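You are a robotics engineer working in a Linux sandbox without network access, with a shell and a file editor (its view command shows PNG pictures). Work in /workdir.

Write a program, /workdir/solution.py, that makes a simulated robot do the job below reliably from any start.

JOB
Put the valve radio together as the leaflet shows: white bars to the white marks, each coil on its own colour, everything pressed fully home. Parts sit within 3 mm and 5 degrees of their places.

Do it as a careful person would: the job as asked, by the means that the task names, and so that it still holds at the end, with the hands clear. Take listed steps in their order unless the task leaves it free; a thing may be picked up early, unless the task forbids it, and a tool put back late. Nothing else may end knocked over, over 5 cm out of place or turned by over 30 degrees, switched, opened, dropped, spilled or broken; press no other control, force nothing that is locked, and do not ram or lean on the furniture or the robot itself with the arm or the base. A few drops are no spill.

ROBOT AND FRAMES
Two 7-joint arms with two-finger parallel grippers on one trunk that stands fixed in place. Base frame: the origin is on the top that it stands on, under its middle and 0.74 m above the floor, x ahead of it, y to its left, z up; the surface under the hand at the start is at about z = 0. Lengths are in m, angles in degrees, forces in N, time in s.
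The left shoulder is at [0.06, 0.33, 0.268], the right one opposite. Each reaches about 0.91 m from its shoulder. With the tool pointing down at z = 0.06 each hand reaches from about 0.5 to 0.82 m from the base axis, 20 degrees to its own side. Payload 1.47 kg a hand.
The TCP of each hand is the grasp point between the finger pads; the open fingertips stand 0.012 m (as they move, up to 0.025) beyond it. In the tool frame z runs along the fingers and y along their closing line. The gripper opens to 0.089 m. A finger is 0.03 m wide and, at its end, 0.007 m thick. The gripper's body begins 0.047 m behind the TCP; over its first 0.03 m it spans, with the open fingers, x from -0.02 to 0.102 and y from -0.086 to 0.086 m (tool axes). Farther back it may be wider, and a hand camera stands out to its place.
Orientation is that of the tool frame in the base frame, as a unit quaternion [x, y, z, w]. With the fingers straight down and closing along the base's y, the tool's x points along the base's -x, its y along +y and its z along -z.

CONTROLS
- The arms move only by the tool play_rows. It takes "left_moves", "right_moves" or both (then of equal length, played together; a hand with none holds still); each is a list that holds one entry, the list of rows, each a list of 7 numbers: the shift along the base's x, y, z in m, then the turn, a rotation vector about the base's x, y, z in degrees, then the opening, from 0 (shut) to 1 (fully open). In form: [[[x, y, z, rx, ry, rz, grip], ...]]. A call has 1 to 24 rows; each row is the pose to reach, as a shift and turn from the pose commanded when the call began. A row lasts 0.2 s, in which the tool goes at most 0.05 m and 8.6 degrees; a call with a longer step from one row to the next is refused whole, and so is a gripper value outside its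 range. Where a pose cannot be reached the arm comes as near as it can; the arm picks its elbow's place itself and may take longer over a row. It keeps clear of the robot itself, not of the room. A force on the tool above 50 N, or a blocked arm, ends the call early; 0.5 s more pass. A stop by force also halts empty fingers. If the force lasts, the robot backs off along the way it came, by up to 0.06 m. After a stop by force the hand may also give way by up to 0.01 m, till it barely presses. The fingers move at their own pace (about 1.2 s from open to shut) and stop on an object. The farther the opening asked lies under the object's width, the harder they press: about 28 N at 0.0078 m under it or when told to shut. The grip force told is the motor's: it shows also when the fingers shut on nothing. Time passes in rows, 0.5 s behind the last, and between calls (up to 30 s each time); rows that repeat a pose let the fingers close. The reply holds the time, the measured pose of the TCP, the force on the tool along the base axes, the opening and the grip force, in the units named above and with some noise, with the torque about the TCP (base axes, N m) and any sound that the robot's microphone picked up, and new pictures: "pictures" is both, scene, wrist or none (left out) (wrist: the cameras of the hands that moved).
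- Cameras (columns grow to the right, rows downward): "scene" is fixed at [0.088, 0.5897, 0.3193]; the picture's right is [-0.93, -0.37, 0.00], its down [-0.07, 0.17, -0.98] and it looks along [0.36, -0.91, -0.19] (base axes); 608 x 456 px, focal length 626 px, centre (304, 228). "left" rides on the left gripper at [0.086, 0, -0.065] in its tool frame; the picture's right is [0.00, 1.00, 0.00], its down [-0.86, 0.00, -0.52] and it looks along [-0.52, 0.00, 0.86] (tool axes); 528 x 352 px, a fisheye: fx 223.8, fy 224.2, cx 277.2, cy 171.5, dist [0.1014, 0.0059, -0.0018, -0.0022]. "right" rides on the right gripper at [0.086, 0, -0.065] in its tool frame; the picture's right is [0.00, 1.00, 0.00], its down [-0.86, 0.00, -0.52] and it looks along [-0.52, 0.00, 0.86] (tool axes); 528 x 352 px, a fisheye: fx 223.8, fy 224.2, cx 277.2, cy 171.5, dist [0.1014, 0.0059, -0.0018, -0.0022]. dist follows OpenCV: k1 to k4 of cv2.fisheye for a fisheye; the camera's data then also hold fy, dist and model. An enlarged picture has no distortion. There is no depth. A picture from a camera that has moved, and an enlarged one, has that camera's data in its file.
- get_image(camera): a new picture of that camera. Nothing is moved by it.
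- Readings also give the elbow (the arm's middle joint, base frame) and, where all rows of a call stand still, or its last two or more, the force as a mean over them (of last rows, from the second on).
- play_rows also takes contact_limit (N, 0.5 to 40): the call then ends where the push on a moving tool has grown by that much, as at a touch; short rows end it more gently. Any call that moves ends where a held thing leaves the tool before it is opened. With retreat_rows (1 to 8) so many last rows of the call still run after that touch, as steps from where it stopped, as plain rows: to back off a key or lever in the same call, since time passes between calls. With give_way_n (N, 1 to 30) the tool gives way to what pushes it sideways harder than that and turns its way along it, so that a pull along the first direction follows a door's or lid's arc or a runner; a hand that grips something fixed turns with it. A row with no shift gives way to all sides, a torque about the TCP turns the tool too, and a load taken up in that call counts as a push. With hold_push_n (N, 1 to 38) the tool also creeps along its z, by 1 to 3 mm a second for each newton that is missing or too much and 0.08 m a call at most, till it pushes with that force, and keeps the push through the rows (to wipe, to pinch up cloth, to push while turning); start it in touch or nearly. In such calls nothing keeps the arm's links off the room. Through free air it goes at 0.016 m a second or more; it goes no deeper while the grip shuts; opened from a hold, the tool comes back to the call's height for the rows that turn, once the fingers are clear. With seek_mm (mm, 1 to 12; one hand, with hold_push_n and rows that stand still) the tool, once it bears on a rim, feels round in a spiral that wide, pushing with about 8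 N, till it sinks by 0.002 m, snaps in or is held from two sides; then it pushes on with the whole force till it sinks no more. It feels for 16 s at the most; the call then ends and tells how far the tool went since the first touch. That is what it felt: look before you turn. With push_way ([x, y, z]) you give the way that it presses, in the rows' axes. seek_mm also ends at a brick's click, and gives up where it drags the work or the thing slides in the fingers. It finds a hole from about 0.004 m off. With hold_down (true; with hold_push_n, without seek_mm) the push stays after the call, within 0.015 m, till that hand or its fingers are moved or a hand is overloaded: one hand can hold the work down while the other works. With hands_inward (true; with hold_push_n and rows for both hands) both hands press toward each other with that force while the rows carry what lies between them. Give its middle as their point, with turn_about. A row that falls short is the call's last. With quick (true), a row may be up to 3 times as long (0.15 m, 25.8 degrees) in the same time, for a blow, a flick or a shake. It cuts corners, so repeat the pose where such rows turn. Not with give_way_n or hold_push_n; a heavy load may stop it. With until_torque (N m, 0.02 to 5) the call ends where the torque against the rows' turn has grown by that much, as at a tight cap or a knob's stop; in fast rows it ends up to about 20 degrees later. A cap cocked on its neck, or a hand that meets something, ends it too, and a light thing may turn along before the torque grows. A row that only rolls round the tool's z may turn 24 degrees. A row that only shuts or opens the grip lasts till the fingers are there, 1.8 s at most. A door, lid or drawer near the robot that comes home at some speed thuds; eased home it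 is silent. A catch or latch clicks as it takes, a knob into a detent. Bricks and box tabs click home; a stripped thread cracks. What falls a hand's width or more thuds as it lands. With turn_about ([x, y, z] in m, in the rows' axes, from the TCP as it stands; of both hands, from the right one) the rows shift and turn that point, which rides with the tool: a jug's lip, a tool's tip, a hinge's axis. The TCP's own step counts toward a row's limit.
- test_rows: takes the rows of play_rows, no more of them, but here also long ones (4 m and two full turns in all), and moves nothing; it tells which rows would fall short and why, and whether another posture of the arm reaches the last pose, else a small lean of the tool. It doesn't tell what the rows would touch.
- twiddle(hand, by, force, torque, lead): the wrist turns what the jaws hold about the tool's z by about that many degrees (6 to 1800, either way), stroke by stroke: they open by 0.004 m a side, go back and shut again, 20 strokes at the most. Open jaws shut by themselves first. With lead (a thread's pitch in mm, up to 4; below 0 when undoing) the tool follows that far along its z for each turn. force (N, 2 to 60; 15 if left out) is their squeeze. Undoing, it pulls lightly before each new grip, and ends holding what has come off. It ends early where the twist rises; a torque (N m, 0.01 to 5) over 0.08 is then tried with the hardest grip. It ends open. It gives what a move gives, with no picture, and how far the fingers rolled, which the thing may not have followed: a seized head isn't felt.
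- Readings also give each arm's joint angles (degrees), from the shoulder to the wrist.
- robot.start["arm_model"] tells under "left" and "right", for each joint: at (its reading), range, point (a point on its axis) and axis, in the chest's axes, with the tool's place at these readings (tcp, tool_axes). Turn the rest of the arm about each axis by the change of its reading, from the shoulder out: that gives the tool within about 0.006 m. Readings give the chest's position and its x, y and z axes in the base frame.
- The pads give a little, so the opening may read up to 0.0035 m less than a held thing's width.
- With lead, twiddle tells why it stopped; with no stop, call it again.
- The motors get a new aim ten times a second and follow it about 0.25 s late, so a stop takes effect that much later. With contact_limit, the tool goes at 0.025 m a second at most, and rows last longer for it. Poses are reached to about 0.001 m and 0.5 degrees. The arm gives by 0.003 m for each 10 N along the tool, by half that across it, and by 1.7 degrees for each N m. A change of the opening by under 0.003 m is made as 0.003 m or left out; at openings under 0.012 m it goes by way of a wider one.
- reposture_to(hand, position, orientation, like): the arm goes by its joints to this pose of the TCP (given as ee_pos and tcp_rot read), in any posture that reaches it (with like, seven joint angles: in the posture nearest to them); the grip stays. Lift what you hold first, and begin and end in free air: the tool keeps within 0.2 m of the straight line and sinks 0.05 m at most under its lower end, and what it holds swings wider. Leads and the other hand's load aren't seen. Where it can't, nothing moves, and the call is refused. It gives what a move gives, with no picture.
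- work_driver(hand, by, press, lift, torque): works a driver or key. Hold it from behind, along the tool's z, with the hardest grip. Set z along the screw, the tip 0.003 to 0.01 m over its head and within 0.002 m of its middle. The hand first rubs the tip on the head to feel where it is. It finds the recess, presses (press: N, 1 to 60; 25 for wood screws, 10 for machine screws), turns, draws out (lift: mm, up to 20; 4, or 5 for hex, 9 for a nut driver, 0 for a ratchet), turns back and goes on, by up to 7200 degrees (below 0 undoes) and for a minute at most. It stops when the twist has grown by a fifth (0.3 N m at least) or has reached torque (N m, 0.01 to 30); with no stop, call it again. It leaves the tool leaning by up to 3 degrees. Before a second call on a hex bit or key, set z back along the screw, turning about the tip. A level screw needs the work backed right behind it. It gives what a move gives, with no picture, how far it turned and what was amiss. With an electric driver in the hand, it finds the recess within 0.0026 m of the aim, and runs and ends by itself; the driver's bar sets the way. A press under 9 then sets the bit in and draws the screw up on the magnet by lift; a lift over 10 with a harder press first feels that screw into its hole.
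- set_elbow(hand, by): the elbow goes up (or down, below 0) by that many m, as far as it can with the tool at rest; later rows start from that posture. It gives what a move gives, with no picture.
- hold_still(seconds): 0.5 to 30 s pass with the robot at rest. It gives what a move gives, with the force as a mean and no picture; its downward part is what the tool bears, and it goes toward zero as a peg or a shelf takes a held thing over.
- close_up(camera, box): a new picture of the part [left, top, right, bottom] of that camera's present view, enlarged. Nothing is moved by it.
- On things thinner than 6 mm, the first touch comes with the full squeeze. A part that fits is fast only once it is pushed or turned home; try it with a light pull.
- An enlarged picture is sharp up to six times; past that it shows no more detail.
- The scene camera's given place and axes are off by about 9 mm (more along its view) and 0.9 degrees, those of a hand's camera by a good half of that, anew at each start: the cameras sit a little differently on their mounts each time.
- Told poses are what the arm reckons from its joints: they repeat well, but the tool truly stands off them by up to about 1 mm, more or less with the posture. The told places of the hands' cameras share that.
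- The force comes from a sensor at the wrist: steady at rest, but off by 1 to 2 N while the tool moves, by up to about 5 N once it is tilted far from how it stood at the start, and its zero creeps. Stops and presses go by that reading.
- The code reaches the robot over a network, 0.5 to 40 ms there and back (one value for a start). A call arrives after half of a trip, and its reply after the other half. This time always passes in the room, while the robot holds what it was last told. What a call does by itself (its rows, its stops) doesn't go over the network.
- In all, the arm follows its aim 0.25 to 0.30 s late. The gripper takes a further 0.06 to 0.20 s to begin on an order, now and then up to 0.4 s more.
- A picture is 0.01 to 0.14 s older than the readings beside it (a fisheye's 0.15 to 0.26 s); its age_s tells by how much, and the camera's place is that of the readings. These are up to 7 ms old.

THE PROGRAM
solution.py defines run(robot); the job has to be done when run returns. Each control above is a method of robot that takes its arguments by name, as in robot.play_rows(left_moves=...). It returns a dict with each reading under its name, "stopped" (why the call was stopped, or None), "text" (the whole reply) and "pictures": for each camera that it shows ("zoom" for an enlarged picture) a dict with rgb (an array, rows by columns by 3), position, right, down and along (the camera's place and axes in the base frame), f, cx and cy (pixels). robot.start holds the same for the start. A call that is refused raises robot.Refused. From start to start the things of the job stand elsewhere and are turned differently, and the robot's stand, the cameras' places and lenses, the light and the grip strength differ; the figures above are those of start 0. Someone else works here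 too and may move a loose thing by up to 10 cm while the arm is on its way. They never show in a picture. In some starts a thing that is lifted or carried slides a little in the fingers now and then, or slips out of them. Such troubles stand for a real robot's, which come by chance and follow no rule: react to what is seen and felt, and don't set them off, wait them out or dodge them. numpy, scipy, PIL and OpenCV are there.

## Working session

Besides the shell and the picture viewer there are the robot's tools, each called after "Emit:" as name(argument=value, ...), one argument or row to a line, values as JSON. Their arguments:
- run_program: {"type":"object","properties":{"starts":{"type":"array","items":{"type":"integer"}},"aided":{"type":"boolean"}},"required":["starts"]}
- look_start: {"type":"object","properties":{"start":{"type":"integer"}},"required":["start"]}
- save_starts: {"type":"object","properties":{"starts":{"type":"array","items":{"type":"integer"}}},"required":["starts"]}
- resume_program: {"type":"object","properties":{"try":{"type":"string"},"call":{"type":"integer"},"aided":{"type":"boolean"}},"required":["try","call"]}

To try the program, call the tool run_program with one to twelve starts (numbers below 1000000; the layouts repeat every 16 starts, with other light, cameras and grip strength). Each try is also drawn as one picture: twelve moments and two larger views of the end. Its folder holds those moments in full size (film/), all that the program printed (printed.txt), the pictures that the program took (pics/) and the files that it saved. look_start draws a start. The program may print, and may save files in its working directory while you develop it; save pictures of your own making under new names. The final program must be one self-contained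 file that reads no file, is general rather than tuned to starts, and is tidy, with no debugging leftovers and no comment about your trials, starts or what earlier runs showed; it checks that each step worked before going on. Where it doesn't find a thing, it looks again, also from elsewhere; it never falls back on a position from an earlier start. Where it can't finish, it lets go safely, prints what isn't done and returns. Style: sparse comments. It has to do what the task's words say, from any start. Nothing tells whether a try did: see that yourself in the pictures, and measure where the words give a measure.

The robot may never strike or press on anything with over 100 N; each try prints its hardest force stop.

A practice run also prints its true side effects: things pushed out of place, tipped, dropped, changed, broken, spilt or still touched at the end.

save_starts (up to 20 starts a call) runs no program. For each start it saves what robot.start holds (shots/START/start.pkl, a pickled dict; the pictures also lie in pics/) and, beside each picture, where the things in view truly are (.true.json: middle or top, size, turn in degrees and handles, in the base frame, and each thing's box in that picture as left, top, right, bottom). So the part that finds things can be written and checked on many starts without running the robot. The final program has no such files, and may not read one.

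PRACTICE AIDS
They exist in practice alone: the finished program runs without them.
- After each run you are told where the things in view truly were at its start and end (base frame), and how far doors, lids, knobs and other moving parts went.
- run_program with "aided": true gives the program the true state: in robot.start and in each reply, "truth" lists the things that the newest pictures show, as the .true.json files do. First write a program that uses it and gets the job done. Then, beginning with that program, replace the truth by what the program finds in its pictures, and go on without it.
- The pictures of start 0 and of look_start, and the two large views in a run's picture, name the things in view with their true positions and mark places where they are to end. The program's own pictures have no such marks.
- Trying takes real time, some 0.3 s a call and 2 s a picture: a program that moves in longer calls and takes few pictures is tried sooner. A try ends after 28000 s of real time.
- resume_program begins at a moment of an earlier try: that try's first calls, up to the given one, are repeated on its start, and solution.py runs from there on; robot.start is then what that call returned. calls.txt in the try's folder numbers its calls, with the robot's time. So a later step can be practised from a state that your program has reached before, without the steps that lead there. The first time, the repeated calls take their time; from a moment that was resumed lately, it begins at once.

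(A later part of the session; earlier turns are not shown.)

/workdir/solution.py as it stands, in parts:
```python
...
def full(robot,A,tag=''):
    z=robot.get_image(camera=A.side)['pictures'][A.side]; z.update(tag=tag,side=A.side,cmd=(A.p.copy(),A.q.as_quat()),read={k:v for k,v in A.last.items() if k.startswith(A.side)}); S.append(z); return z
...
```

View /workdir/v/a.png

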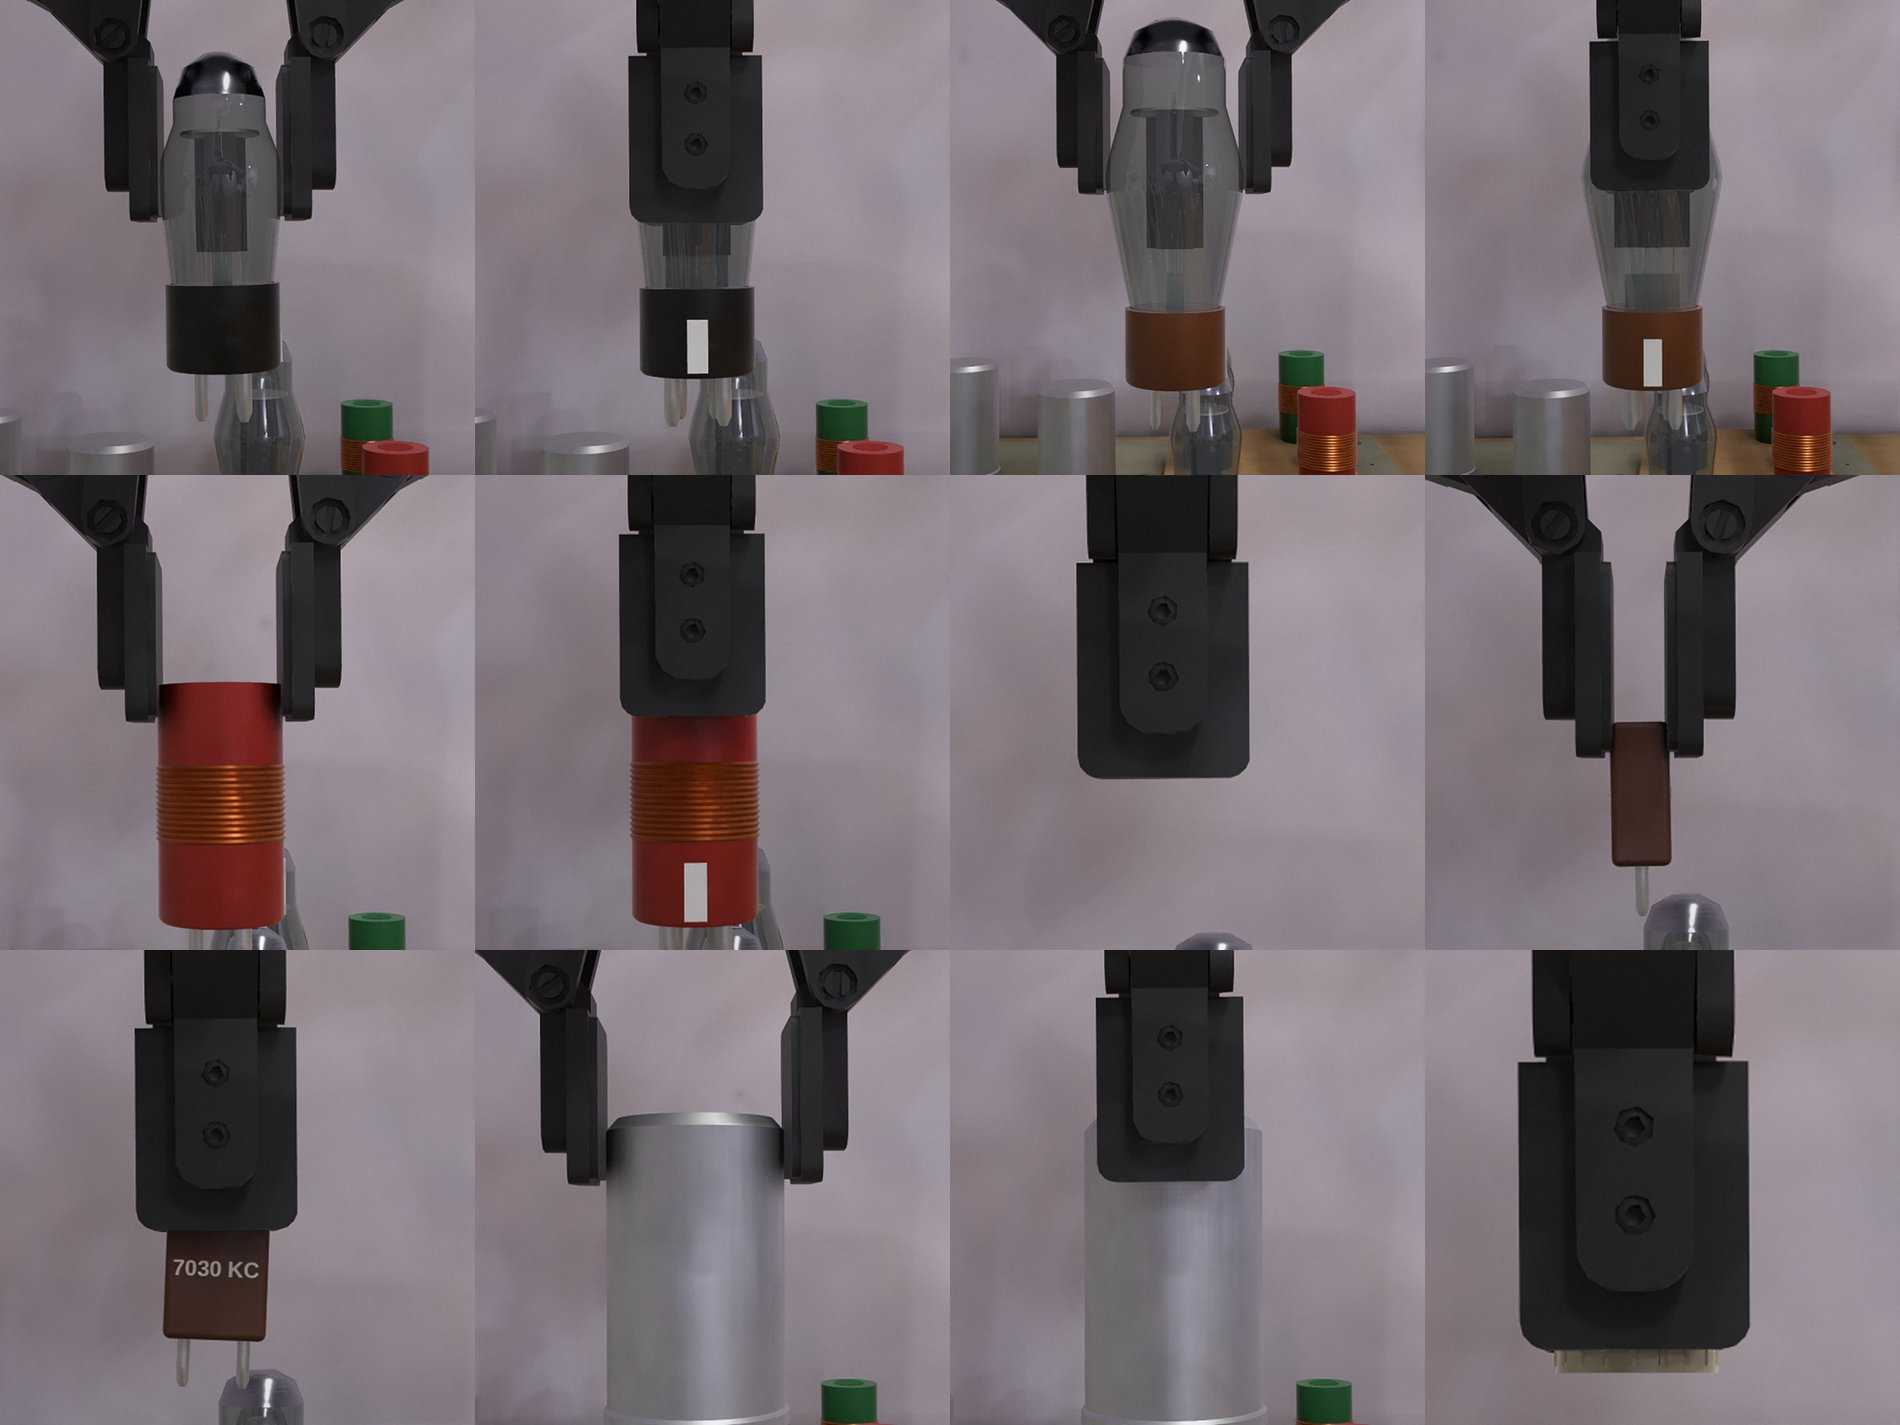

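```bash
mkdir -p /workdir/src; cd /workdir/src; cat > a_geom.py <<'E'
"""Puts the valve radio together with the right arm. Lengths are in mm, angles in degrees."""
from dataclasses import dataclass
from itertools import product

import cv2
import numpy as np
from numpy.linalg import inv, norm
from scipy.optimize import least_squares
from scipy.spatial.transform import Rotation

X, Y, Z = np.eye(3)
RANDOM = np.random.default_rng(1)


class Trouble(Exception):
    """A step did not work."""


# ---------------------------------------------------------------- geometry

def about(axis, angle):
    return Rotation.from_rotvec(np.multiply.outer(angle, axis), degrees=True).as_matrix()


def pose(place=(0, 0, 0), turn=(0, 0, 0)):
    frame = np.eye(4)
    frame[:3, :3] = Rotation.from_rotvec(turn, degrees=True).as_matrix()
    frame[:3, 3] = place
    return frame


def put(frame, points):
    return np.asarray(points, float) @ frame[:3, :3].T + frame[:3, 3]


def moved(frame, shift=(0, 0, 0), turn=(0, 0, 0)):
    """The frame shifted and turned about its own origin, in base axes."""
    return pose(frame[:3, 3] + shift, turn) @ pose(-frame[:3, 3]) @ frame


def between(a, b):
    turn = Rotation.from_matrix(b[:3, :3] @ a[:3, :3].T).as_rotvec(degrees=True)
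    return b[:3, 3] - a[:3, 3], turn


def heading(vector):
    return np.degrees(np.arctan2(vector[1], vector[0]))


def lean(frame):
    return np.degrees(np.arccos(np.clip(frame[2, 2], -1, 1)))


def unit(vectors):
    return vectors / np.maximum(norm(vectors, axis=-1, keepdims=True), 1e-9)


def corners(low, high):
    return np.array(list(product(*zip(low, high))), float)


def pointing(place, yaw, tilt=0):
    """Fingers down; at yaw 0 the camera is on the -x side, and a positive tilt raises it."""
    return pose(place, yaw * Z) @ pose(turn=(180 + tilt) * Y)


class Solid:
    """A box whose outline is grown by a radius; with no width it is a cylinder."""

    def __init__(self, frame, low, high, radius=0):
        self.frame = frame @ pose(np.add(low, high) / 2)
        self.half = np.subtract(high, low) / 2
        self.radius = radius

    def distance(self, points):
        d = abs((points - self.frame[:3, 3]) @ self.frame[:3, :3]) - self.half
        side = self.join(d[..., 0], d[..., 1]) - self.radius
        return self.join(side, d[..., 2])

    @staticmethod
    def join(a, b):
        return np.where((a > 0) & (b > 0), np.sqrt(a * a + b * b), np.maximum(a, b))


def distance(solids, points):
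    nearest = np.full(points.shape[:-1], 1e3)
    for solid in solids:
        nearest = np.minimum(nearest, solid.distance(points))
    return nearest


E
cat > b_robot.py <<'E'
# ---------------------------------------------------------------- the robot's shape

OPEN = 89
SHOULDER = np.array([60, -330, 268.])
UPPER, FORE, WRIST = np.array([[52.5, 0, 293], [-77.5, 0, 342.5], [-76, 0, 246.8]])
LIMITS = np.array([[-175, -116, -175, -3, -175, -95, -175], [175, 118, 175, 181, 175, 178, 175]])
CAPSULES = [  # link, two ends, radius
    (0, (0, 0, 0), (0, 75, 0), 52), (1, (0, 90, 0), (0, 80, 100), 40),
    (1, (0, 70, 110), (0, 0, 150), 45), (2, (0, 0, 153), (0, 0, 223), 45),
    (2, (52, 0, 293), (52, -70, 293), 48), (3, (0, -85, 0), (-77, -75, 120), 34),
    (3, (-77, -60, 125), (-77, 0, 125), 43), (4, (0, 0, -210), (0, 0, -140), 42),
    (4, (0, -30, -110), (0, -70, -60), 25), (4, (0, -70, -60), (0, -60, 0), 30),
    (4, (0, -50, 0), (0, 0, 0), 40), (5, (0, 0, 0), (-76, 0, 0), 42),
    (6, (0, 0, -250), (0, 0, -130), 40)]
TRUNK = [Solid(pose(SHOULDER), (0, 0, -268), (0, 0, -248), 65),
         Solid(pose(SHOULDER), (0, 0, -268), (0, 0, 50), 50)]
LENS = pose((86, 0, -65), -31.2 * Y) @ pose(turn=90 * Z)


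def fingertip(gap):
    return np.sqrt(55 ** 2 - (gap / 2 - 9) ** 2) - 30


def hand_points(gap, pitch=7):
    """Points on the skin of the gripper and its camera, in the tool frame."""
    tip, y = fingertip(gap), gap / 2
    swing = 40.15 - np.degrees(np.arcsin((y - 9) / 55))
    _, ky, kz = (0, 35, -91) + about(X, swing) @ (0, 51, 25)
    outlines = [  # x from, x to, y, z
        [(-16, 16, y, tip - 40), (-16, 16, y, tip), (-16, 16, y + 6, tip),
         (-16, 16, y + 6, tip - 40)],
        [(-9, 9, y + 12, tip - 8), (-9, 9, y + 12, tip - 40), (-14, 14, y + 19, tip - 46),
         (-14, 14, y + 32, tip - 60), (-8, 8, ky, kz), (-8, 8, ky, kz - 14), (-8, 8, 50, -100)],
        [(-20, 30, 0, -47), (-20, 30, 40, -47), (-20, 30, 53, -60), (-20, 30, 53, -105),
         (-37, 37, 37, -130)],
        [(-56, -32, 0, -80), (-56, -32, 16, -80), (-56, -32, 16, -122)],
        [(72, 100, 0, -61), (72, 100, 14, -61), (72, 111, 14, -75), (60, 111, 14, -100),
         (36, 70, 10, -122)]]
    points = []
    for outline in np.array(sum((list(zip(o, o[1:])) for o in outlines), [])):
        for x0, x1, y, z in np.linspace(*outline, int(np.ptp(outline, axis=0).max() / pitch) + 2):
            points += [(x, y, z) for x in np.linspace(x0, x1, int((x1 - x0) / pitch) + 2)]
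    return np.unique(np.r_[points, np.multiply(points, (1, -1, 1))].round(1), axis=0)


def links(postures):
    """Axes and origin of each link, for many postures at once."""
    postures = np.atleast_2d(postures) + (0, 0, 0, 0, 0, 0, 180)
    axes, origin, frames = np.eye(3), np.tile(SHOULDER, (len(postures), 1)), []
    steps = 0 * X, 0 * X, UPPER, FORE, 0 * X, WRIST, 0 * X
    for angle, axis, step in zip(postures.T, (Z, Y, Z, Y, Z, Y, Z), steps):
        axes = axes @ about(axis, angle)
        frames.append((axes, origin))
        origin = origin + axes @ step
    return frames


def carried(link, points):
    return points @ link[0].transpose(0, 2, 1) + link[1][:, None]


def postures_for(tool):
    """Elbow-up joint angles that reach the tool pose, sampled over the last joint."""
    q7 = np.tile(np.arange(-168, 169, 2.), 2)
    branch = np.repeat([1, -1], len(q7) // 2)
    hand = tool[:3, :3] @ about(Z, -180 - q7)
    span = np.einsum('nji,nj->ni', hand, tool[:3, 3] - hand @ WRIST - SHOULDER)
    a, b = norm(UPPER), norm(FORE)
    bend = ((span ** 2).sum(1) - a * a - b * b) / (2 * a * b)
    q4 = np.degrees(np.arccos(bend.clip(-1, 1))) + heading(UPPER[::-2]) - heading(FORE[::-2])
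    fore = about(Y, -q4) @ UPPER + FORE
    rise = fore[:, 2] / np.hypot(span[:, 0], span[:, 2])
    q6 = branch * np.degrees(np.arccos(rise.clip(-1, 1))) - heading(span.T[::-2])
    q5 = heading(fore.T) - heading(np.einsum('nij,nj->in', about(Y, q6), span))
    upper = hand @ about(Y, -q6) @ about(Z, -q5) @ about(Y, -q4)
    side = np.where(upper[:, 2, 0] < 0, 1, -1)
    q = np.c_[heading(side * upper[:, :, 2].T),
              side * np.degrees(np.arccos(upper[:, 2, 2].clip(-1, 1))),
              heading(side * (upper[:, 2] * (-1, 1, 1)).T), q4,
              (q5 + 180) % 360 - 180, (q6 + 180) % 360 - 180, q7]
    good = (abs(bend) < 1) & (abs(rise) < 1) & (abs(q[:, 4]) < 70)
    return q[good & ((q > LIMITS[0] + 2) & (q < LIMITS[1] - 2)).all(1)]


def arm_room(postures, solids):
    """How far the arm's links stay from the solids, for each posture."""
    frames = links(postures)
    return np.min([distance(solids, carried(frames[i], np.linspace(a, b, 4))).min(1) - radius
                   for i, a, b, radius in CAPSULES], axis=0)


def hand_room(postures, solids, points):
    """How far points that ride with the tool stay from the solids and the upper arm."""
    frames = links(postures)
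    points = carried(frames[6], points)
    room = distance(solids + TRUNK, points).min(1)
    for i, a, b, radius in CAPSULES[:4]:
        centres = carried(frames[i], np.linspace(a, b, 3))
        room = np.minimum(room, norm(points[:, None] - centres[:, :, None], axis=-1).min((1, 2)) - radius)
    return room


def best_posture(tool, solids, near=None, loyalty=0.02):
    """The most comfortable posture for a tool pose, and its cost."""
    q = postures_for(tool)
    room = arm_room(q, solids) if len(q) else np.zeros(0)
    q, room = q[room > 6], room[room > 6]
    if not len(q):
        return None, np.inf
    slack = np.minimum(q - LIMITS[0], LIMITS[1] - q)
    cost = (abs(q[:, 4]) / 6 + (np.maximum(0, 35 - room) / 8) ** 2
            + (np.maximum(0, (15, 15, 15, 7, 15, 15, 22) - slack) ** 2).sum(1) / 12)
    if near is not None:
        cost += loyalty * abs(q - near)[:, 4:].sum(1)
    return q[cost.argmin()], cost.min()


# ---------------------------------------------------------------- moving

class Arm:
    def __init__(self, robot):
        self.robot = robot
        self.sounds = ''
        self.read(robot.start)
        self.aim, self.gap = self.tool, OPEN

    def read(self, reply):
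        turn = Rotation.from_quat(reply['right_tcp_rot']).as_rotvec(degrees=True)
        self.tool = pose(np.multiply(reply['right_ee_pos'], 1000), turn)
        self.joints = np.array(reply['right_joint angles'])
        self.force = np.array(reply['right_contact_force'])
        self.torque = np.array(reply['right_ft_torque']) * 1000
        self.width = reply['right_width'] * 1000
        self.sounds += str(reply.get('heard') or '')
        if reply['stopped']:
            self.aim = self.tool
        return not reply['stopped']

    @staticmethod
    def rows(start, goal, gap, step=35):
        shift, turn = between(start, goal)
        count = int(max(norm(shift) / step, norm(turn) / 8)) + 1
        return [[[*(k * shift / 1000).tolist(), *(k * turn).tolist(), float(gap / OPEN)]
                 for k in np.minimum(np.arange(1, count + 2) / count, 1)]]

    def line(self, goal, step=35, **options):
        """Goes straight to the goal; false if something stopped it."""
        rows = self.rows(self.aim, goal, self.gap, step)
        reply = self.robot.play_rows(right_moves=rows, **options)
        self.aim = goal
        return self.read(reply)

    def shift(self, by, step=35, **options):
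        return self.line(moved(self.aim, by), step, **options)

    def reaches(self, goal):
        reply = self.robot.test_rows(right_moves=self.rows(self.aim, goal, self.gap))
        return 'fall short' not in reply['text']

    def grip(self, gap):
        if gap != self.gap:
            self.gap = min(gap, OPEN)
            self.line(self.aim)

    def rest(self):
        self.read(self.robot.hold_still(seconds=0.5))

    def travel(self, goal, solids, posture=None, load=np.zeros((0, 3))):
        """Goes through free air by the joints, round whatever is in the way."""
        if posture is None:
            posture = best_posture(goal, solids, self.joints)[0]
        if posture is None:
            raise Trouble('out of reach')
        points = np.r_[hand_points(max(self.gap, self.width), 16), load]
        for attempt in range(6):
            try:
                for tool, q in self.route(goal, posture, solids, points, direct=not attempt):
                    reply = self.robot.reposture_to(
                        hand='right', position=(tool[:3, 3] / 1000).tolist(), like=q.tolist(),
                        orientation=Rotation.from_matrix(tool[:3, :3]).as_quat().tolist())
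                    self.aim = tool
                    dbg('  jump', tool[:3, 3].round(), q.round(), (reply['right_joint angles'] - q).round())
                    if not self.read(reply):
                        raise Trouble('the arm met something on its way')
                return
            except self.robot.Refused as refusal:
                dbg('  refused', refusal)
                continue
        raise Trouble('no way there')

    def route(self, goal, posture, solids, points, direct):
        def room(q):
            return np.minimum(arm_room(q, solids), hand_room(q, solids, points))

        def free(a, b):
            way = np.linspace(a[1], b[1], int(abs(a[1] - b[1]).max() / 5) + 8)
            axes, places = links(way)[6]
            straight = np.linspace(places[0], places[-1], len(way))
            if (places[:, 2].min() < straight[:, 2].min() - 35
                    or norm(places - straight, axis=1).max() > 170
                    or axes[:, 2, 2].max() > max(-0.75, axes[[0, -1], 2, 2].max() + 0.1)):
                return False
            rooms = room(way)
            return rooms.min() > min(25, 0.8 * rooms[0] - 1, 0.8 * rooms[-1] - 1, rooms[0] - 1)

        def length(*stops):
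            return sum(norm((a[1] - b[1]) * (1, 1, 1, 1, 1, 1, 0.3)) for a, b in zip(stops, stops[1:]))

        start, end = (self.tool, self.joints), (goal, posture)
        if direct and free(start, end):
            return [end]
        stops = []
        for _ in range(120):
            bearing, reach, height, roll = RANDOM.uniform((-80, 170, 210, -160), (60, 380, 380, 160))
            place = SHOULDER * (1, 1, 0) + about(Z, bearing) @ (reach, 0, height)
            tool = pointing(place, bearing + 180 + roll)
            q = best_posture(tool, solids)[0]
            if q is not None and room(q)[0] > 30:
                stops.append((tool, q))
        stops.sort(key=lambda stop: length(start, stop, end))
        firsts = []
        for stop in stops:
            if free(start, stop):
                if free(stop, end):
                    return [stop, end]
                firsts.append(stop)
        pairs = product(firsts, [stop for stop in stops if free(stop, end)])
        for a, b in sorted(pairs, key=lambda pair: length(start, *pair, end))[:200]:
            if free(a, b):
                return [a, b, end]
        raise Trouble('no free way there')


E
cat > z_dbg.py <<'E'


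# ================================================================ dev harness
import pickle as _pk, time as _tm, traceback as _tb
np.set_printoptions(precision=2, suppress=True, linewidth=200)
_LOG = None
_KEEP = []
_STATE = {'n': 0}
def dbg(*a):
    if _LOG is None: print(*a)
    else: print(*a, file=_LOG, flush=True)
def keep(tag, **k):
    _KEEP.append(dict(tag=tag, call=_STATE['n'], **k))
class _Proxy:
    def __init__(s, r): s._r = r; s.start = r.start; s.Refused = r.Refused; s.calls = open('detail.txt', 'w')
    def __getattr__(s, name):
        f = getattr(s._r, name)
        def g(**k):
            _STATE['n'] += 1
            o = f(**k)
            kk = {a: (np.round(b[0][-1], 4).tolist(), len(b[0])) if a.endswith('moves') else (np.round(b, 3).tolist() if isinstance(b, list) else b) for a, b in k.items()}
            extra = [l for l in o['text'].split('\n') if not l.startswith(('left_', 'right_', 'chest', 'time', 'head', 'truth')) and 'joints allow' not in l]
            print(_STATE['n'], name, kk, '->', *[f"{a[6:]}={o[a]}" for a in ('right_ee_pos', 'right_tcp_rot', 'right_contact_force', 'right_ft_torque', 'right_width', 'right_joint angles') if a in o], o.get('time'), str(extra)[:400], file=s.calls, flush=True)
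            if o.get('heard'): dbg('  HEARD', _STATE['n'], o['heard'])
            if o.get('pictures'):
                for c, p in o['pictures'].items(): _KEEP.append(dict(tag='pic', call=_STATE['n'], pic=p, truth=o.get('truth')))
                _STATE['truth'] = o.get('truth')
            return o
        return g
def truth_near(p):
    T = _STATE.get('truth')
    if not T: return ''
    T = T['things'] if isinstance(T, dict) else T
    if not T: return ''
    t = min(T, key=lambda t: norm(np.multiply(t['centre'], 1000) - p))
    return f"TRUTH {t['name']} {np.multiply(t['centre'], 1000)} yaw {t['yaw']} tilt {t['tilt']}"
_run = run
def run(robot):
    global _LOG
    _LOG = open('log.txt', 'w'); t = _tm.time()
    try: _run(_Proxy(robot))
    except BaseException:
        dbg(_tb.format_exc()); raise
    finally:
        dbg('calls', _STATE['n'], 'real', round(_tm.time() - t), 'cpu', round(_tm.process_time())); _pk.dump(_KEEP, open('S.pkl', 'wb'))
E
cat > x_collect.py <<'E'
def park(robot):
    start = robot.start
    at = pose(np.multiply(start['left_ee_pos'], 1000), Rotation.from_quat(start['left_tcp_rot']).as_rotvec(degrees=True))
    for goal in (pointing((min(at[0, 3], 420), at[1, 3], max(at[2, 3], 350)), 0), pointing((340, 370, 360), 55)):
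        o = robot.play_rows(left_moves=Arm.rows(at, goal, OPEN)); at = goal
        dbg(o['left_ee_pos'], o['left_joint angles'], o['stopped'])
def viewpoint(target, away, yaw, tilt):
    tool = pointing((0, 0, 0), yaw, tilt)
    return moved(tool, target - put(tool @ LENS, away * about(X, 14) @ Z))
def run(robot):
    import json
    lay = {(3865,-636):0}
    A = Arm(robot); park(robot)
    def things(o):
        T = o['truth']; return T['things'] if isinstance(T, dict) else T
    def zoom(box, tag):
        o = robot.close_up(camera='right', box=box); keep(tag); return o
    guess = [Solid(pose(), (-500, -900, -100), (900, 900, 150)), Solid(pose(), (520, -900, 0), (900, 900, 280)), Solid(pose(), (-500, -1500, 0), (900, min(A.tool[1, 3] - 85, -520), 1500))]
    A.travel(viewpoint(np.array([310, -290, 0]), 450, 25, 17), guess); A.rest()
    o = robot.get_image(camera='right'); keep('over')
    C = np.array([t for t in things(o) if 'chassis' in t['name']][0]['centre']) * (1000, 1000, 0)
    zoom([60, 0, 300, 240], 'overL'); zoom([250, 0, 490, 240], 'overR')
    solids = [Solid(pose(), (-500, -900, -100), (900, 900, 60)), Solid(pose(C), (-400, -900, 0), (300, -150, 130)), Solid(pose(C), (230, -900, 0), (900, 900, 270)), Solid(pose(C), (-900, -1500, 0), (900, -480, 1500))]
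    for away, yaw, tilt in ((230, 70, 30), (210, 175, 25), (230, -90, -10), (170, -60, 20), (220, 0, -5)):
        try:
            A.travel(viewpoint(C + 45 * Z, away, yaw, tilt), solids); A.rest(); zoom([140, 0, 414, 260], 'chassis')
        except Trouble as e: dbg('T', e)
    for target, away, yaw, tilt in (((-10, -280, 0), 330, -90, 10), ((100, -250, 0), 330, -100, 17), ((120, -130, 0), 330, 180, 17), ((-80, -300, 0), 300, 170, 10)):
        try:
            A.travel(viewpoint(C + target, away, yaw, tilt), solids); A.rest(); robot.get_image(camera='right'); keep('wide'); zoom([130, 0, 424, 280], 'parts')
        except Trouble as e: dbg('T', e)
E
cd ..; cat src/a_geom.py src/b_robot.py src/x_collect.py src/z_dbg.py > solution.py; python - <<'E'
import time,pickle
from solution import *
S=pickle.load(open('shots/0/start.pkl','rb'))
q=np.array(S['right_joint angles']); F=links(q); print(F[6], S['right_ee_pos'])
T=pointing(np.array(S['right_ee_pos'])*1000,0); t=time.time(); Q=postures_for(T); print(time.time()-t,Q[::3]); print(abs(links(Q)[6][1]-T[:3,3]).max())
print(T@LENS, {k:v for k,v in S['pictures']['right'].items() if k!='rgb'})
print(len(hand_points(45)),len(hand_points(45,16)))
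for s in range(16):
    S=pickle.load(open(f'shots/{s}/start.pkl','rb')); p=S['pictures']['right']; print((np.array(p['position'])-S['right_ee_pos'])*1000,p['along'],p['f'],p['fy'],p['cx'],p['cy'],p['dist'],p['rgb'].shape, S['arm_model']['right']['tcp'] if 'tcp' in S['arm_model']['right'] else '', (links(np.array(S['right_joint angles']))[6][1][0]-np.array(S['right_ee_pos'])*1000))
E
```

```text
(array([[[-1.,  0.,  0.],
        [ 0.,  1.,  0.],
        [-0.,  0., -1.]]]), array([[ 408.42, -457.4 ,  357.2 ]])) [0.4085, -0.4573, 0.3571]
0.0008862018585205078 [[  57.52  -43.51  -50.89  113.85  -32.49   95.96 -168.  ]
 [  65.71  -50.75  -52.01  112.92  -38.46  101.1  -162.  ]
 [  73.55  -58.53  -51.5   111.86  -44.37  107.36 -156.  ]
 [  81.51  -66.73  -49.41  110.68  -50.22  114.82 -150.  ]
 [  90.01  -75.13  -45.65  109.38  -56.    123.52 -144.  ]
 [  99.44  -83.37  -40.06  107.99  -61.67  133.43 -138.  ]
 [ 110.12  -90.85  -32.46  106.52  -67.2   144.4  -132.  ]
 [-150.    -90.7    32.65  106.55   67.08  144.14   92.  ]
 [-139.35  -83.19   40.2   108.02   61.55  133.2    98.  ]
 [-129.95  -74.95   45.75  109.41   55.87  123.31  104.  ]
 [-121.47  -66.54   49.47  110.7    50.1   114.64  110.  ]
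 [-113.51  -58.35   51.53  111.89   44.24  107.21  116.  ]
 [-105.67  -50.58   52.01  112.95   38.33  100.97  122.  ]
 [ -97.47  -43.36   50.85  113.87   32.36   95.86  128.  ]
 [ -88.36  -36.77   47.81  114.66   26.34   91.78  134.  ]
 [ -77.6   -30.92   42.42  115.29   20.29   88.65  140.  ]
 [ -64.25  -26.01   33.93  115.76   14.2    86.4   146.  ]
 [ -47.37  -22.42   21.58  116.06    8.09   84.97  152.  ]
 [ -27.03  -20.63    5.58  116.2     1.97   84.34  158.  ]
 [  -5.57  -21.03  -11.58  116.17   -4.15   84.47  164.  ]]
5.115907697472721e-13
[[  -0.      0.86    0.52  322.5 ]
 [   1.      0.      0.   -457.3 ]
 [  -0.      0.52   -0.86  422.1 ]
 [   0.      0.      0.      1.  ]] {'position': array([ 0.32, -0.46,  0.42]), 'right': array([0., 1., 0.]), 'down': array([ 0.86, -0.  ,  0.52]), 'along': array([ 0.52,  0.  , -0.86]), 'f': 223.8, 'cx': 277.2, 'cy': 171.5, 'fy': 224.2, 'dist': array([ 0.1 ,  0.01, -0.  , -0.  ]), 'model': 'fisheye', 'age_s': 0.231}
1078 319
[-85.9  -0.8  65.3] [ 0.52  0.   -0.86] 223.8 224.2 277.2 171.5 [ 0.1   0.01 -0.   -0.  ] (352, 528, 3) [0.4085, -0.4573, 0.0894] [-0.08 -0.1   0.1 ]
[-85.6  -0.9  65. ] [ 0.52  0.   -0.86] 223.8 224.2 277.2 171.5 [ 0.1   0.01 -0.   -0.  ] (352, 528, 3) [0.4465, -0.4597, 0.0076] [0.31 0.28 0.07]
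[-85.9  -1.4  64.9] [ 0.52  0.   -0.86] 223.8 224.2 277.2 171.5 [ 0.1   0.01 -0.   -0.  ] (352, 528, 3) [0.3437, -0.4599, 0.0207] [-0.05  0.01 -0.26]
[-85.8  -0.9  65. ] [ 0.52  0.   -0.86] 223.8 224.2 277.2 171.5 [ 0.1   0.01 -0.   -0.  ] (352, 528, 3) [0.1524, -0.6085, 0.0309] [-0.41 -0.23 -0.24]
[-85.8  -0.7  65. ] [ 0.52 -0.   -0.86] 223.8 224.2 277.2 171.5 [ 0.1   0.01 -0.   -0.  ] (352, 528, 3) [0.385, -0.461, 0.0699] [ 0.24  0.34 -0.18]
[-85.6  -1.   65.1] [ 0.52  0.   -0.86] 223.8 224.2 277.2 171.5 [ 0.1   0.01 -0.   -0.  ] (352, 528, 3) [0.4135, -0.4264, 0.0624] [ 0.14 -0.17 -0.11]
[-85.9  -0.9  64.7] [ 0.52 -0.   -0.86] 223.8 224.2 277.2 171.5 [ 0.1   0.01 -0.   -0.  ] (352, 528, 3) [0.3295, -0.3684, 0.0949] [ 0.03 -0.04  0.03]
[-85.6  -1.3  64.9] [ 0.52  0.   -0.85] 223.8 224.2 277.2 171.5 [ 0.1   0.01 -0.   -0.  ] (352, 528, 3) [0.264, -0.3801, 0.0595] [ 0.31 -0.21  0.42]
[-85.8  -1.2  65.1] [ 0.52  0.   -0.86] 223.8 224.2 277.2 171.5 [ 0.1   0.01 -0.   -0.  ] (352, 528, 3) [0.3172, -0.4444, 0.0681] [-0.05 -0.55  0.13]
[-86.1  -0.6  64.7] [ 0.52 -0.   -0.85] 223.8 224.2 277.2 171.5 [ 0.1   0.01 -0.   -0.  ] (352, 528, 3) [0.292, -0.4117, -0.011] [-0.17  0.19 -0.25]
[-85.7  -0.9  65. ] [ 0.52 -0.   -0.85] 223.8 224.2 277.2 171.5 [ 0.1   0.01 -0.   -0.  ] (352, 528, 3) [0.2557, -0.3862, 0.0371] [ 0.13 -0.24  0.17]
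[-86.2  -0.7  65. ] [ 0.52  0.   -0.85] 223.8 224.2 277.2 171.5 [ 0.1   0.01 -0.   -0.  ] (352, 528, 3) [0.1527, -0.6092, 0.0909] [-0.25  0.23 -0.39]
[-85.9  -1.5  65. ] [ 0.52  0.   -0.86] 223.8 224.2 277.2 171.5 [ 0.1   0.01 -0.   -0.  ] (352, 528, 3) [0.2901, -0.3603, 0.0654] [-0.35 -0.39 -0.01]
[-85.9  -1.   65.2] [ 0.52 -0.   -0.85] 223.8 224.2 277.2 171.5 [ 0.1   0.01 -0.   -0.  ] (352, 528, 3) [0.3796, -0.4568, 0.0948] [ 0.21 -0.58  0.39]
[-85.7  -1.1  65. ] [ 0.52  0.   -0.86] 223.8 224.2 277.2 171.5 [ 0.1   0.01 -0.   -0.  ] (352, 528, 3) [0.1527, -0.6088, 0.0858] [ 0.03  0.25 -0.15]
[-85.6  -1.   65. ] [ 0.52 -0.   -0.86] 223.8 224.2 277.2 171.5 [ 0.1   0.01 -0.   -0.  ] (352, 528, 3) [0.399, -0.4184, 0.0766] [ 0.18 -0.    0.23]
```

```bash
cd /workdir; sed -i 's|abs(q\[:, 4\]) / 6|abs(q[:, 4]) / 3|' src/b_robot.py; cat src/a_geom.py src/b_robot.py src/x_collect.py src/z_dbg.py > solution.py
```

```text
(no output)
```

Emit:
run_program(
  starts=[17,19],
  aided=true,
)

```text
start 17: the program ran to its end; ended at 39 s after 38 calls; force stops 0; side effects: none; picture: runs/012_start17/film.png
truly, at the start (base frame, m): radio chassis middle [0.323, -0.065, 0.028], turned -90.0 degrees; small valve middle [0.296, -0.281, 0.055], turned 90.0 degrees; small valve middle [0.295, -0.407, 0.055], turned 90.0 degrees; small valve middle [0.295, -0.467, 0.055], turned 90.0 degrees; big valve middle [0.296, -0.343, 0.068], turned 90.0 degrees; red coil middle [0.234, -0.343, 0.042], turned 90.0 degrees; green coil middle [0.233, -0.467, 0.042], turned 90.0 degrees; screening can middle [0.449, -0.384, 0.037], turned 100.0 degrees; screening can middle [0.438, -0.469, 0.037], turned 63.0 degrees; brown crystal middle [0.233, -0.407, 0.03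], turned 90.0 degrees; yellow voltage plug middle [0.234, -0.281, 0.025], turned 90.0 degrees; small cream knob middle [0.374, -0.241, 0.01], turned 103.0 degrees; big black knob middle [0.427, -0.295, 0.01], turned 84.0 degrees; small cream knob middle [0.467, -0.134, 0.01], turned 55.0 degrees; leaflet middle [0.608, -0.135, 0.133], turned -90.0 degrees; valve block middle [0.265, -0.374, 0.01], turned -90.0 degrees
truly, at the end (base frame, m): radio chassis middle [0.323, -0.065, 0.028], turned -90.0 degrees; small valve middle [0.296, -0.281, 0.055], turned 90.0 degrees; small valve middle [0.295, -0.407, 0.055], turned 90.0 degrees; small valve middle [0.295, -0.467, 0.055], turned 90.0 degrees; big valve middle [0.296, -0.343, 0.068], turned 90.0 degrees; red coil middle [0.234, -0.343, 0.042], turned 90.0 degrees; green coil middle [0.233, -0.467, 0.042], turned 90.0 degrees; screening can middle [0.449, -0.384, 0.037], turned 100.0 degrees; screening can middle [0.438, -0.469, 0.037], turned 63.0 degrees; brown crystal middle [0.233, -0.407, 0.03], turned 90.0 degrees; yellow voltage plug middle [0.234, -0.281, 0.025], turned 90.0 degrees; small cream knob middle [0.374, -0.241, 0.01], turned 103.0 degrees; big black knob middle [0.427, -0.295, 0.01], turned 84.0 degrees; small cream knob middle [0.467, -0.134, 0.01], turned 55.0 degrees; valve block middle [0.265, -0.374, 0.01], turned -90.0 degrees; purple balance module middle [0.376, 0.313, 0.018], turned 90.0 degrees

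start 19: the program ran to its end; ended at 42 s after 39 calls; force stops 0; side effects: none; picture: runs/012_start19/film.png
truly, at the start (base frame, m): radio chassis middle [0.273, -0.215, 0.028], turned -90.0 degrees; small valve middle [0.145, -0.429, 0.055], turned 118.0 degrees; small valve middle [0.203, -0.54, 0.055], turned 118.0 degrees; small valve middle [0.231, -0.594, 0.055], turned 118.0 degrees; big valve middle [0.173, -0.484, 0.068], turned 118.0 degrees; red coil middle [0.118, -0.512, 0.042], turned 118.0 degrees; green coil middle [0.176, -0.622, 0.042], turned 118.0 degrees; screening can middle [0.313, -0.461, 0.037], turned 88.0 degrees; screening can middle [0.411, -0.577, 0.037], turned 79.0 degrees; brown crystal middle [0.148, -0.569, 0.03], turned 118.0 degrees; yellow voltage plug middle [0.09, -0.457, 0.025], turned 118.0 degrees; small cream knob middle [0.41, -0.276, 0.01], turned 105.0 degrees; big black knob middle [0.387, -0.449, 0.01], turned 60.0 degrees; small cream knob middle [0.408, -0.373, 0.01], turned 66.0 degrees; green contact board middle [0.36, 0.05, 0.021], turned -90.0 degrees; board rest middle [0.36, 0.05, 0.007], turned -90.0 degrees
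truly, at the end (base frame, m): radio chassis middle [0.273, -0.215, 0.028], turned -90.0 degrees; small valve middle [0.145, -0.429, 0.055], turned 118.0 degrees; small valve middle [0.203, -0.54, 0.055], turned 118.0 degrees; small valve middle [0.231, -0.594, 0.055], turned 118.0 degrees; big valve middle [0.173, -0.484, 0.068], turned 118.0 degrees; red coil middle [0.118, -0.512, 0.042], turned 118.0 degrees; green coil middle [0.176, -0.622, 0.042], turned 118.0 degrees; screening can middle [0.313, -0.461, 0.037], turned 88.0 degrees; screening can middle [0.411, -0.577, 0.037], turned 79.0 degrees; brown crystal middle [0.148, -0.569, 0.03], turned 118.0 degrees; yellow voltage plug middle [0.09, -0.457, 0.025], turned 118.0 degrees; small cream knob middle [0.41, -0.276, 0.01], turned 105.0 degrees; big black knob middle [0.387, -0.449, 0.01], turned 60.0 degrees; small cream knob middle [0.408, -0.373, 0.01], turned 66.0 degrees; valve block middle [0.16, -0.525, 0.01], turned -62.0 degrees; blue spacer middle [0.323, 0.275, 0.015], turned 90.0 degrees
```

```bash
cd /workdir; ls runs; cat runs/*_start17/log.txt runs/*_start19/log.txt; cut -c1-700 runs/*_start17/detail.txt | head -8
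```

```text
002_start0
003_start0
004_start14
005_start0
006_start0
007_start0
008_start0
009_start0
010_start0
011_start0
012_start17
012_start19
[0.3866, -0.0607, 0.3502] [44.8, 6.4, 5.8, 89.2, -0.7, 84.4, -129.4] None
[0.3397, 0.3704, 0.3602] [19.2, -40.1, -17.5, 127.7, -11.2, 91.1, -119.7] None
  jump [ 366. -264.  363.] [-38. -24.  41. 110.   8. 104. 154.] [ 0.  0. -0. -0. -0. -0.  0.]
  jump [355.  22. 170.] [ 82.  29. -34.  93.   4.  91. 156.] [-1. -0.  1.  0. -1. -0.  1.]
  jump [244. -58. 158.] [ 29. -36.  41. 160.  -1.  40.  72.] [-1. -0.  0.  0.  1. -0. -0.]
  jump [323. -56. 200.] [ 17. -11.  31. 131.  -1.  66. -42.] [ 1.  0. -1.  0. -0. -0.  0.]
  jump [ 356. -123.  124.] [ 86. -20. -61. 148.   4.  43. -96.] [-2.  1.  2. -0.  2.  0. -1.]
  jump [331. -65. 191.] [  37.  -18.    9.  142.   -1.   52. -134.] [ 1.  0. -1. -0. -0.  0. -0.]
  jump [ 313. -377.  248.] [  -2.  -43.  -13.  149.    1.   76. -102.] [ 1.  0. -1. -0. -1.  0.  1.]
  jump [ 412. -376.  243.] [ 10. -24. -24. 137.   8.  66. -96.] [ 0. -0. -0.  0. -0. -0.  0.]
  jump [ 381. -195.  243.] [ 14. -38.  12. 152.   0.  50.  24.] [-1. -0.  1.  0.  1. -0. -0.]
  jump [ 208. -359.  219.] [-12. -90.   0. 171.   1.  89.  -2.] [ 0. -0. -0.  0. -0. -0.  0.]
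calls 38 real 30 cpu 1
[0.4192, -0.067, 0.3506] [37.1, 12.2, 12.6, 82.0, -2.7, 86.0, -130.3] None
[0.3392, 0.3705, 0.3601] [12.1, -39.2, -13.1, 128.0, -8.3, 90.2, -123.3] None
  jump [ 366. -264.  363.] [-38. -24.  41. 110.   8. 104. 154.] [ 0.  0. -0. -0. -0.  0.  0.]
  jump [ 305. -128.  170.] [-35. -15.  80. 129.   1.  80. 150.] [-0. -1. -0.  0.  0.  0. -1.]
  jump [ 262. -197.  302.] [ 35. -48.  -1. 143.  -1.  85.  98.] [-2.  0.  1. -0.  1.  0. -1.]
  jump [ 194. -208.  158.] [110. -95. -28. 179. -52. 105. 110.] [ 3. -1. -2. -1. -1.  3.  2.]
  jump [ 273. -206.  200.] [ 22. -41.  13. 155.   0.  71. -58.] [ 1.  0. -1. -0. -1.  0.  1.]
  jump [ 306. -273.  124.] [  33.  -33.  -35.  161.   -0.   56. -116.] [-0.  0.  0. -0.  1.  0. -1.]
  jump [ 281. -215.  191.] [  26.  -50.    3.  163.    0.   62. -152.] [ 2.  0. -1.  0. -1.  0.  1.]
  jump [ 263. -527.  248.] [ -33.  -33.  -14.  142.   -0.   77. -134.] [-1.  0.  0.  0.  1. -0. -0.]
  jump [ 362. -526.  243.] [   7.  -21.  -44.  130.    1.   73. -114.] [-0.  0.  0. -0.  0.  0. -0.]
  jump [ 331. -345.  243.] [ -3. -59.  -1. 163.   1.  59.  -4.] [-0.  0.  0.  0.  0. -0.  0.]
  jump [ 158. -509.  219.] [-60. -67.  -8. 166.   0.  75. -54.] [ 2. -0. -1. -0. -1.  0.  2.]
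calls 39 real 31 cpu 2
1 play_rows {'left_moves': ([0.0, 0.0, 0.0539, 0.0, 0.0, 0.0, 1.0], 3)} -> ee_pos=[0.2756, -0.3721, 0.3332] tcp_rot=[0.0, 1.0, 0.0, 0.001] contact_force=[0.0, 0.0, 0.0] ft_torque=[0.0, -0.01, 0.0] width=0.0887 joint angles=[-58.6, -60.3, 24.5, 138.2, 21.5, 99.0, 137.7] 1.2 []
2 play_rows {'left_moves': ([-0.047, 0.4308, 0.01, 0.0, 0.0, 55.0, 1.0], 14)} -> ee_pos=[0.2756, -0.372, 0.3332] tcp_rot=[0.0, 1.0, 0.0, 0.001] contact_force=[-0.1, 0.1, 0.0] ft_torque=[-0.01, -0.01, 0.0] width=0.0887 joint angles=[-58.6, -60.3, 24.5, 138.2, 21.5, 99.0, 137.7] 4.5 []
3 reposture_to {'hand': 'right', 'position': [0.366, -0.264, 0.363], 'like': [-37.886, -24.436, 40.697, 110.251, 8.287, 104.159, 154.0], 'orientation': [-0.214, 0.966, -0.032, -0.144]} -> ee_pos=[0.3663, -0.2629, 0.3627] tcp_rot=[-0.214, 0.966, -0.033, -0.144] contact_force=[-0.3, -0.3, -0.4] ft_torque=[0.03, -0.03, 0.0] width=0.0887 joint angles=[-37.4, -24.2, 40.5, 110.2, 8.1, 104.1, 154.4] 6.0 []
4 hold_still {'seconds': 0.5} -> ee_pos=[0.3659, -0.2637, 0.3627] tcp_rot=[-0.213, 0.966, -0.033, -0.144] contact_force=[0.0, 0.2, -0.3] ft_torque=[-0.03, 0.01, 0.0] width=0.0887 joint angles=[-37.4, -24.3, 40.5, 110.3, 8.1, 104.1, 154.3] 7.0 []
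5 get_image {'camera': 'right'} -> None ['taken']
6 close_up {'camera': 'right', 'box': [60, 0, 300, 240]} -> None ['1.42 times; it has an f, cx and cy of its own']
7 close_up {'camera': 'right', 'box': [250, 0, 490, 240]} -> None ['1.45 times; it has an f, cx and cy of its own']
8 reposture_to {'hand': 'right', 'position': [0.355, 0.022, 0.17], 'like': [81.742, 28.847, -34.162, 92.854, 4.477, 90.951, 156.0], 'orientation': [-0.554, 0.791, -0.148, -0.212]} -> ee_pos=[0.3546, 0.0223, 0.1695] tcp_rot=[-0.554, 0.791, -0.15, -0.211] contact_force=[0.0, 0.3, 0.0] ft_torque=[-0.03, -0.01, 0.02] width=0.0887 joint angles=[81.1, 28.5, -33.2, 93.1, 3.9, 90.7, 156.6] 10.2 []
```

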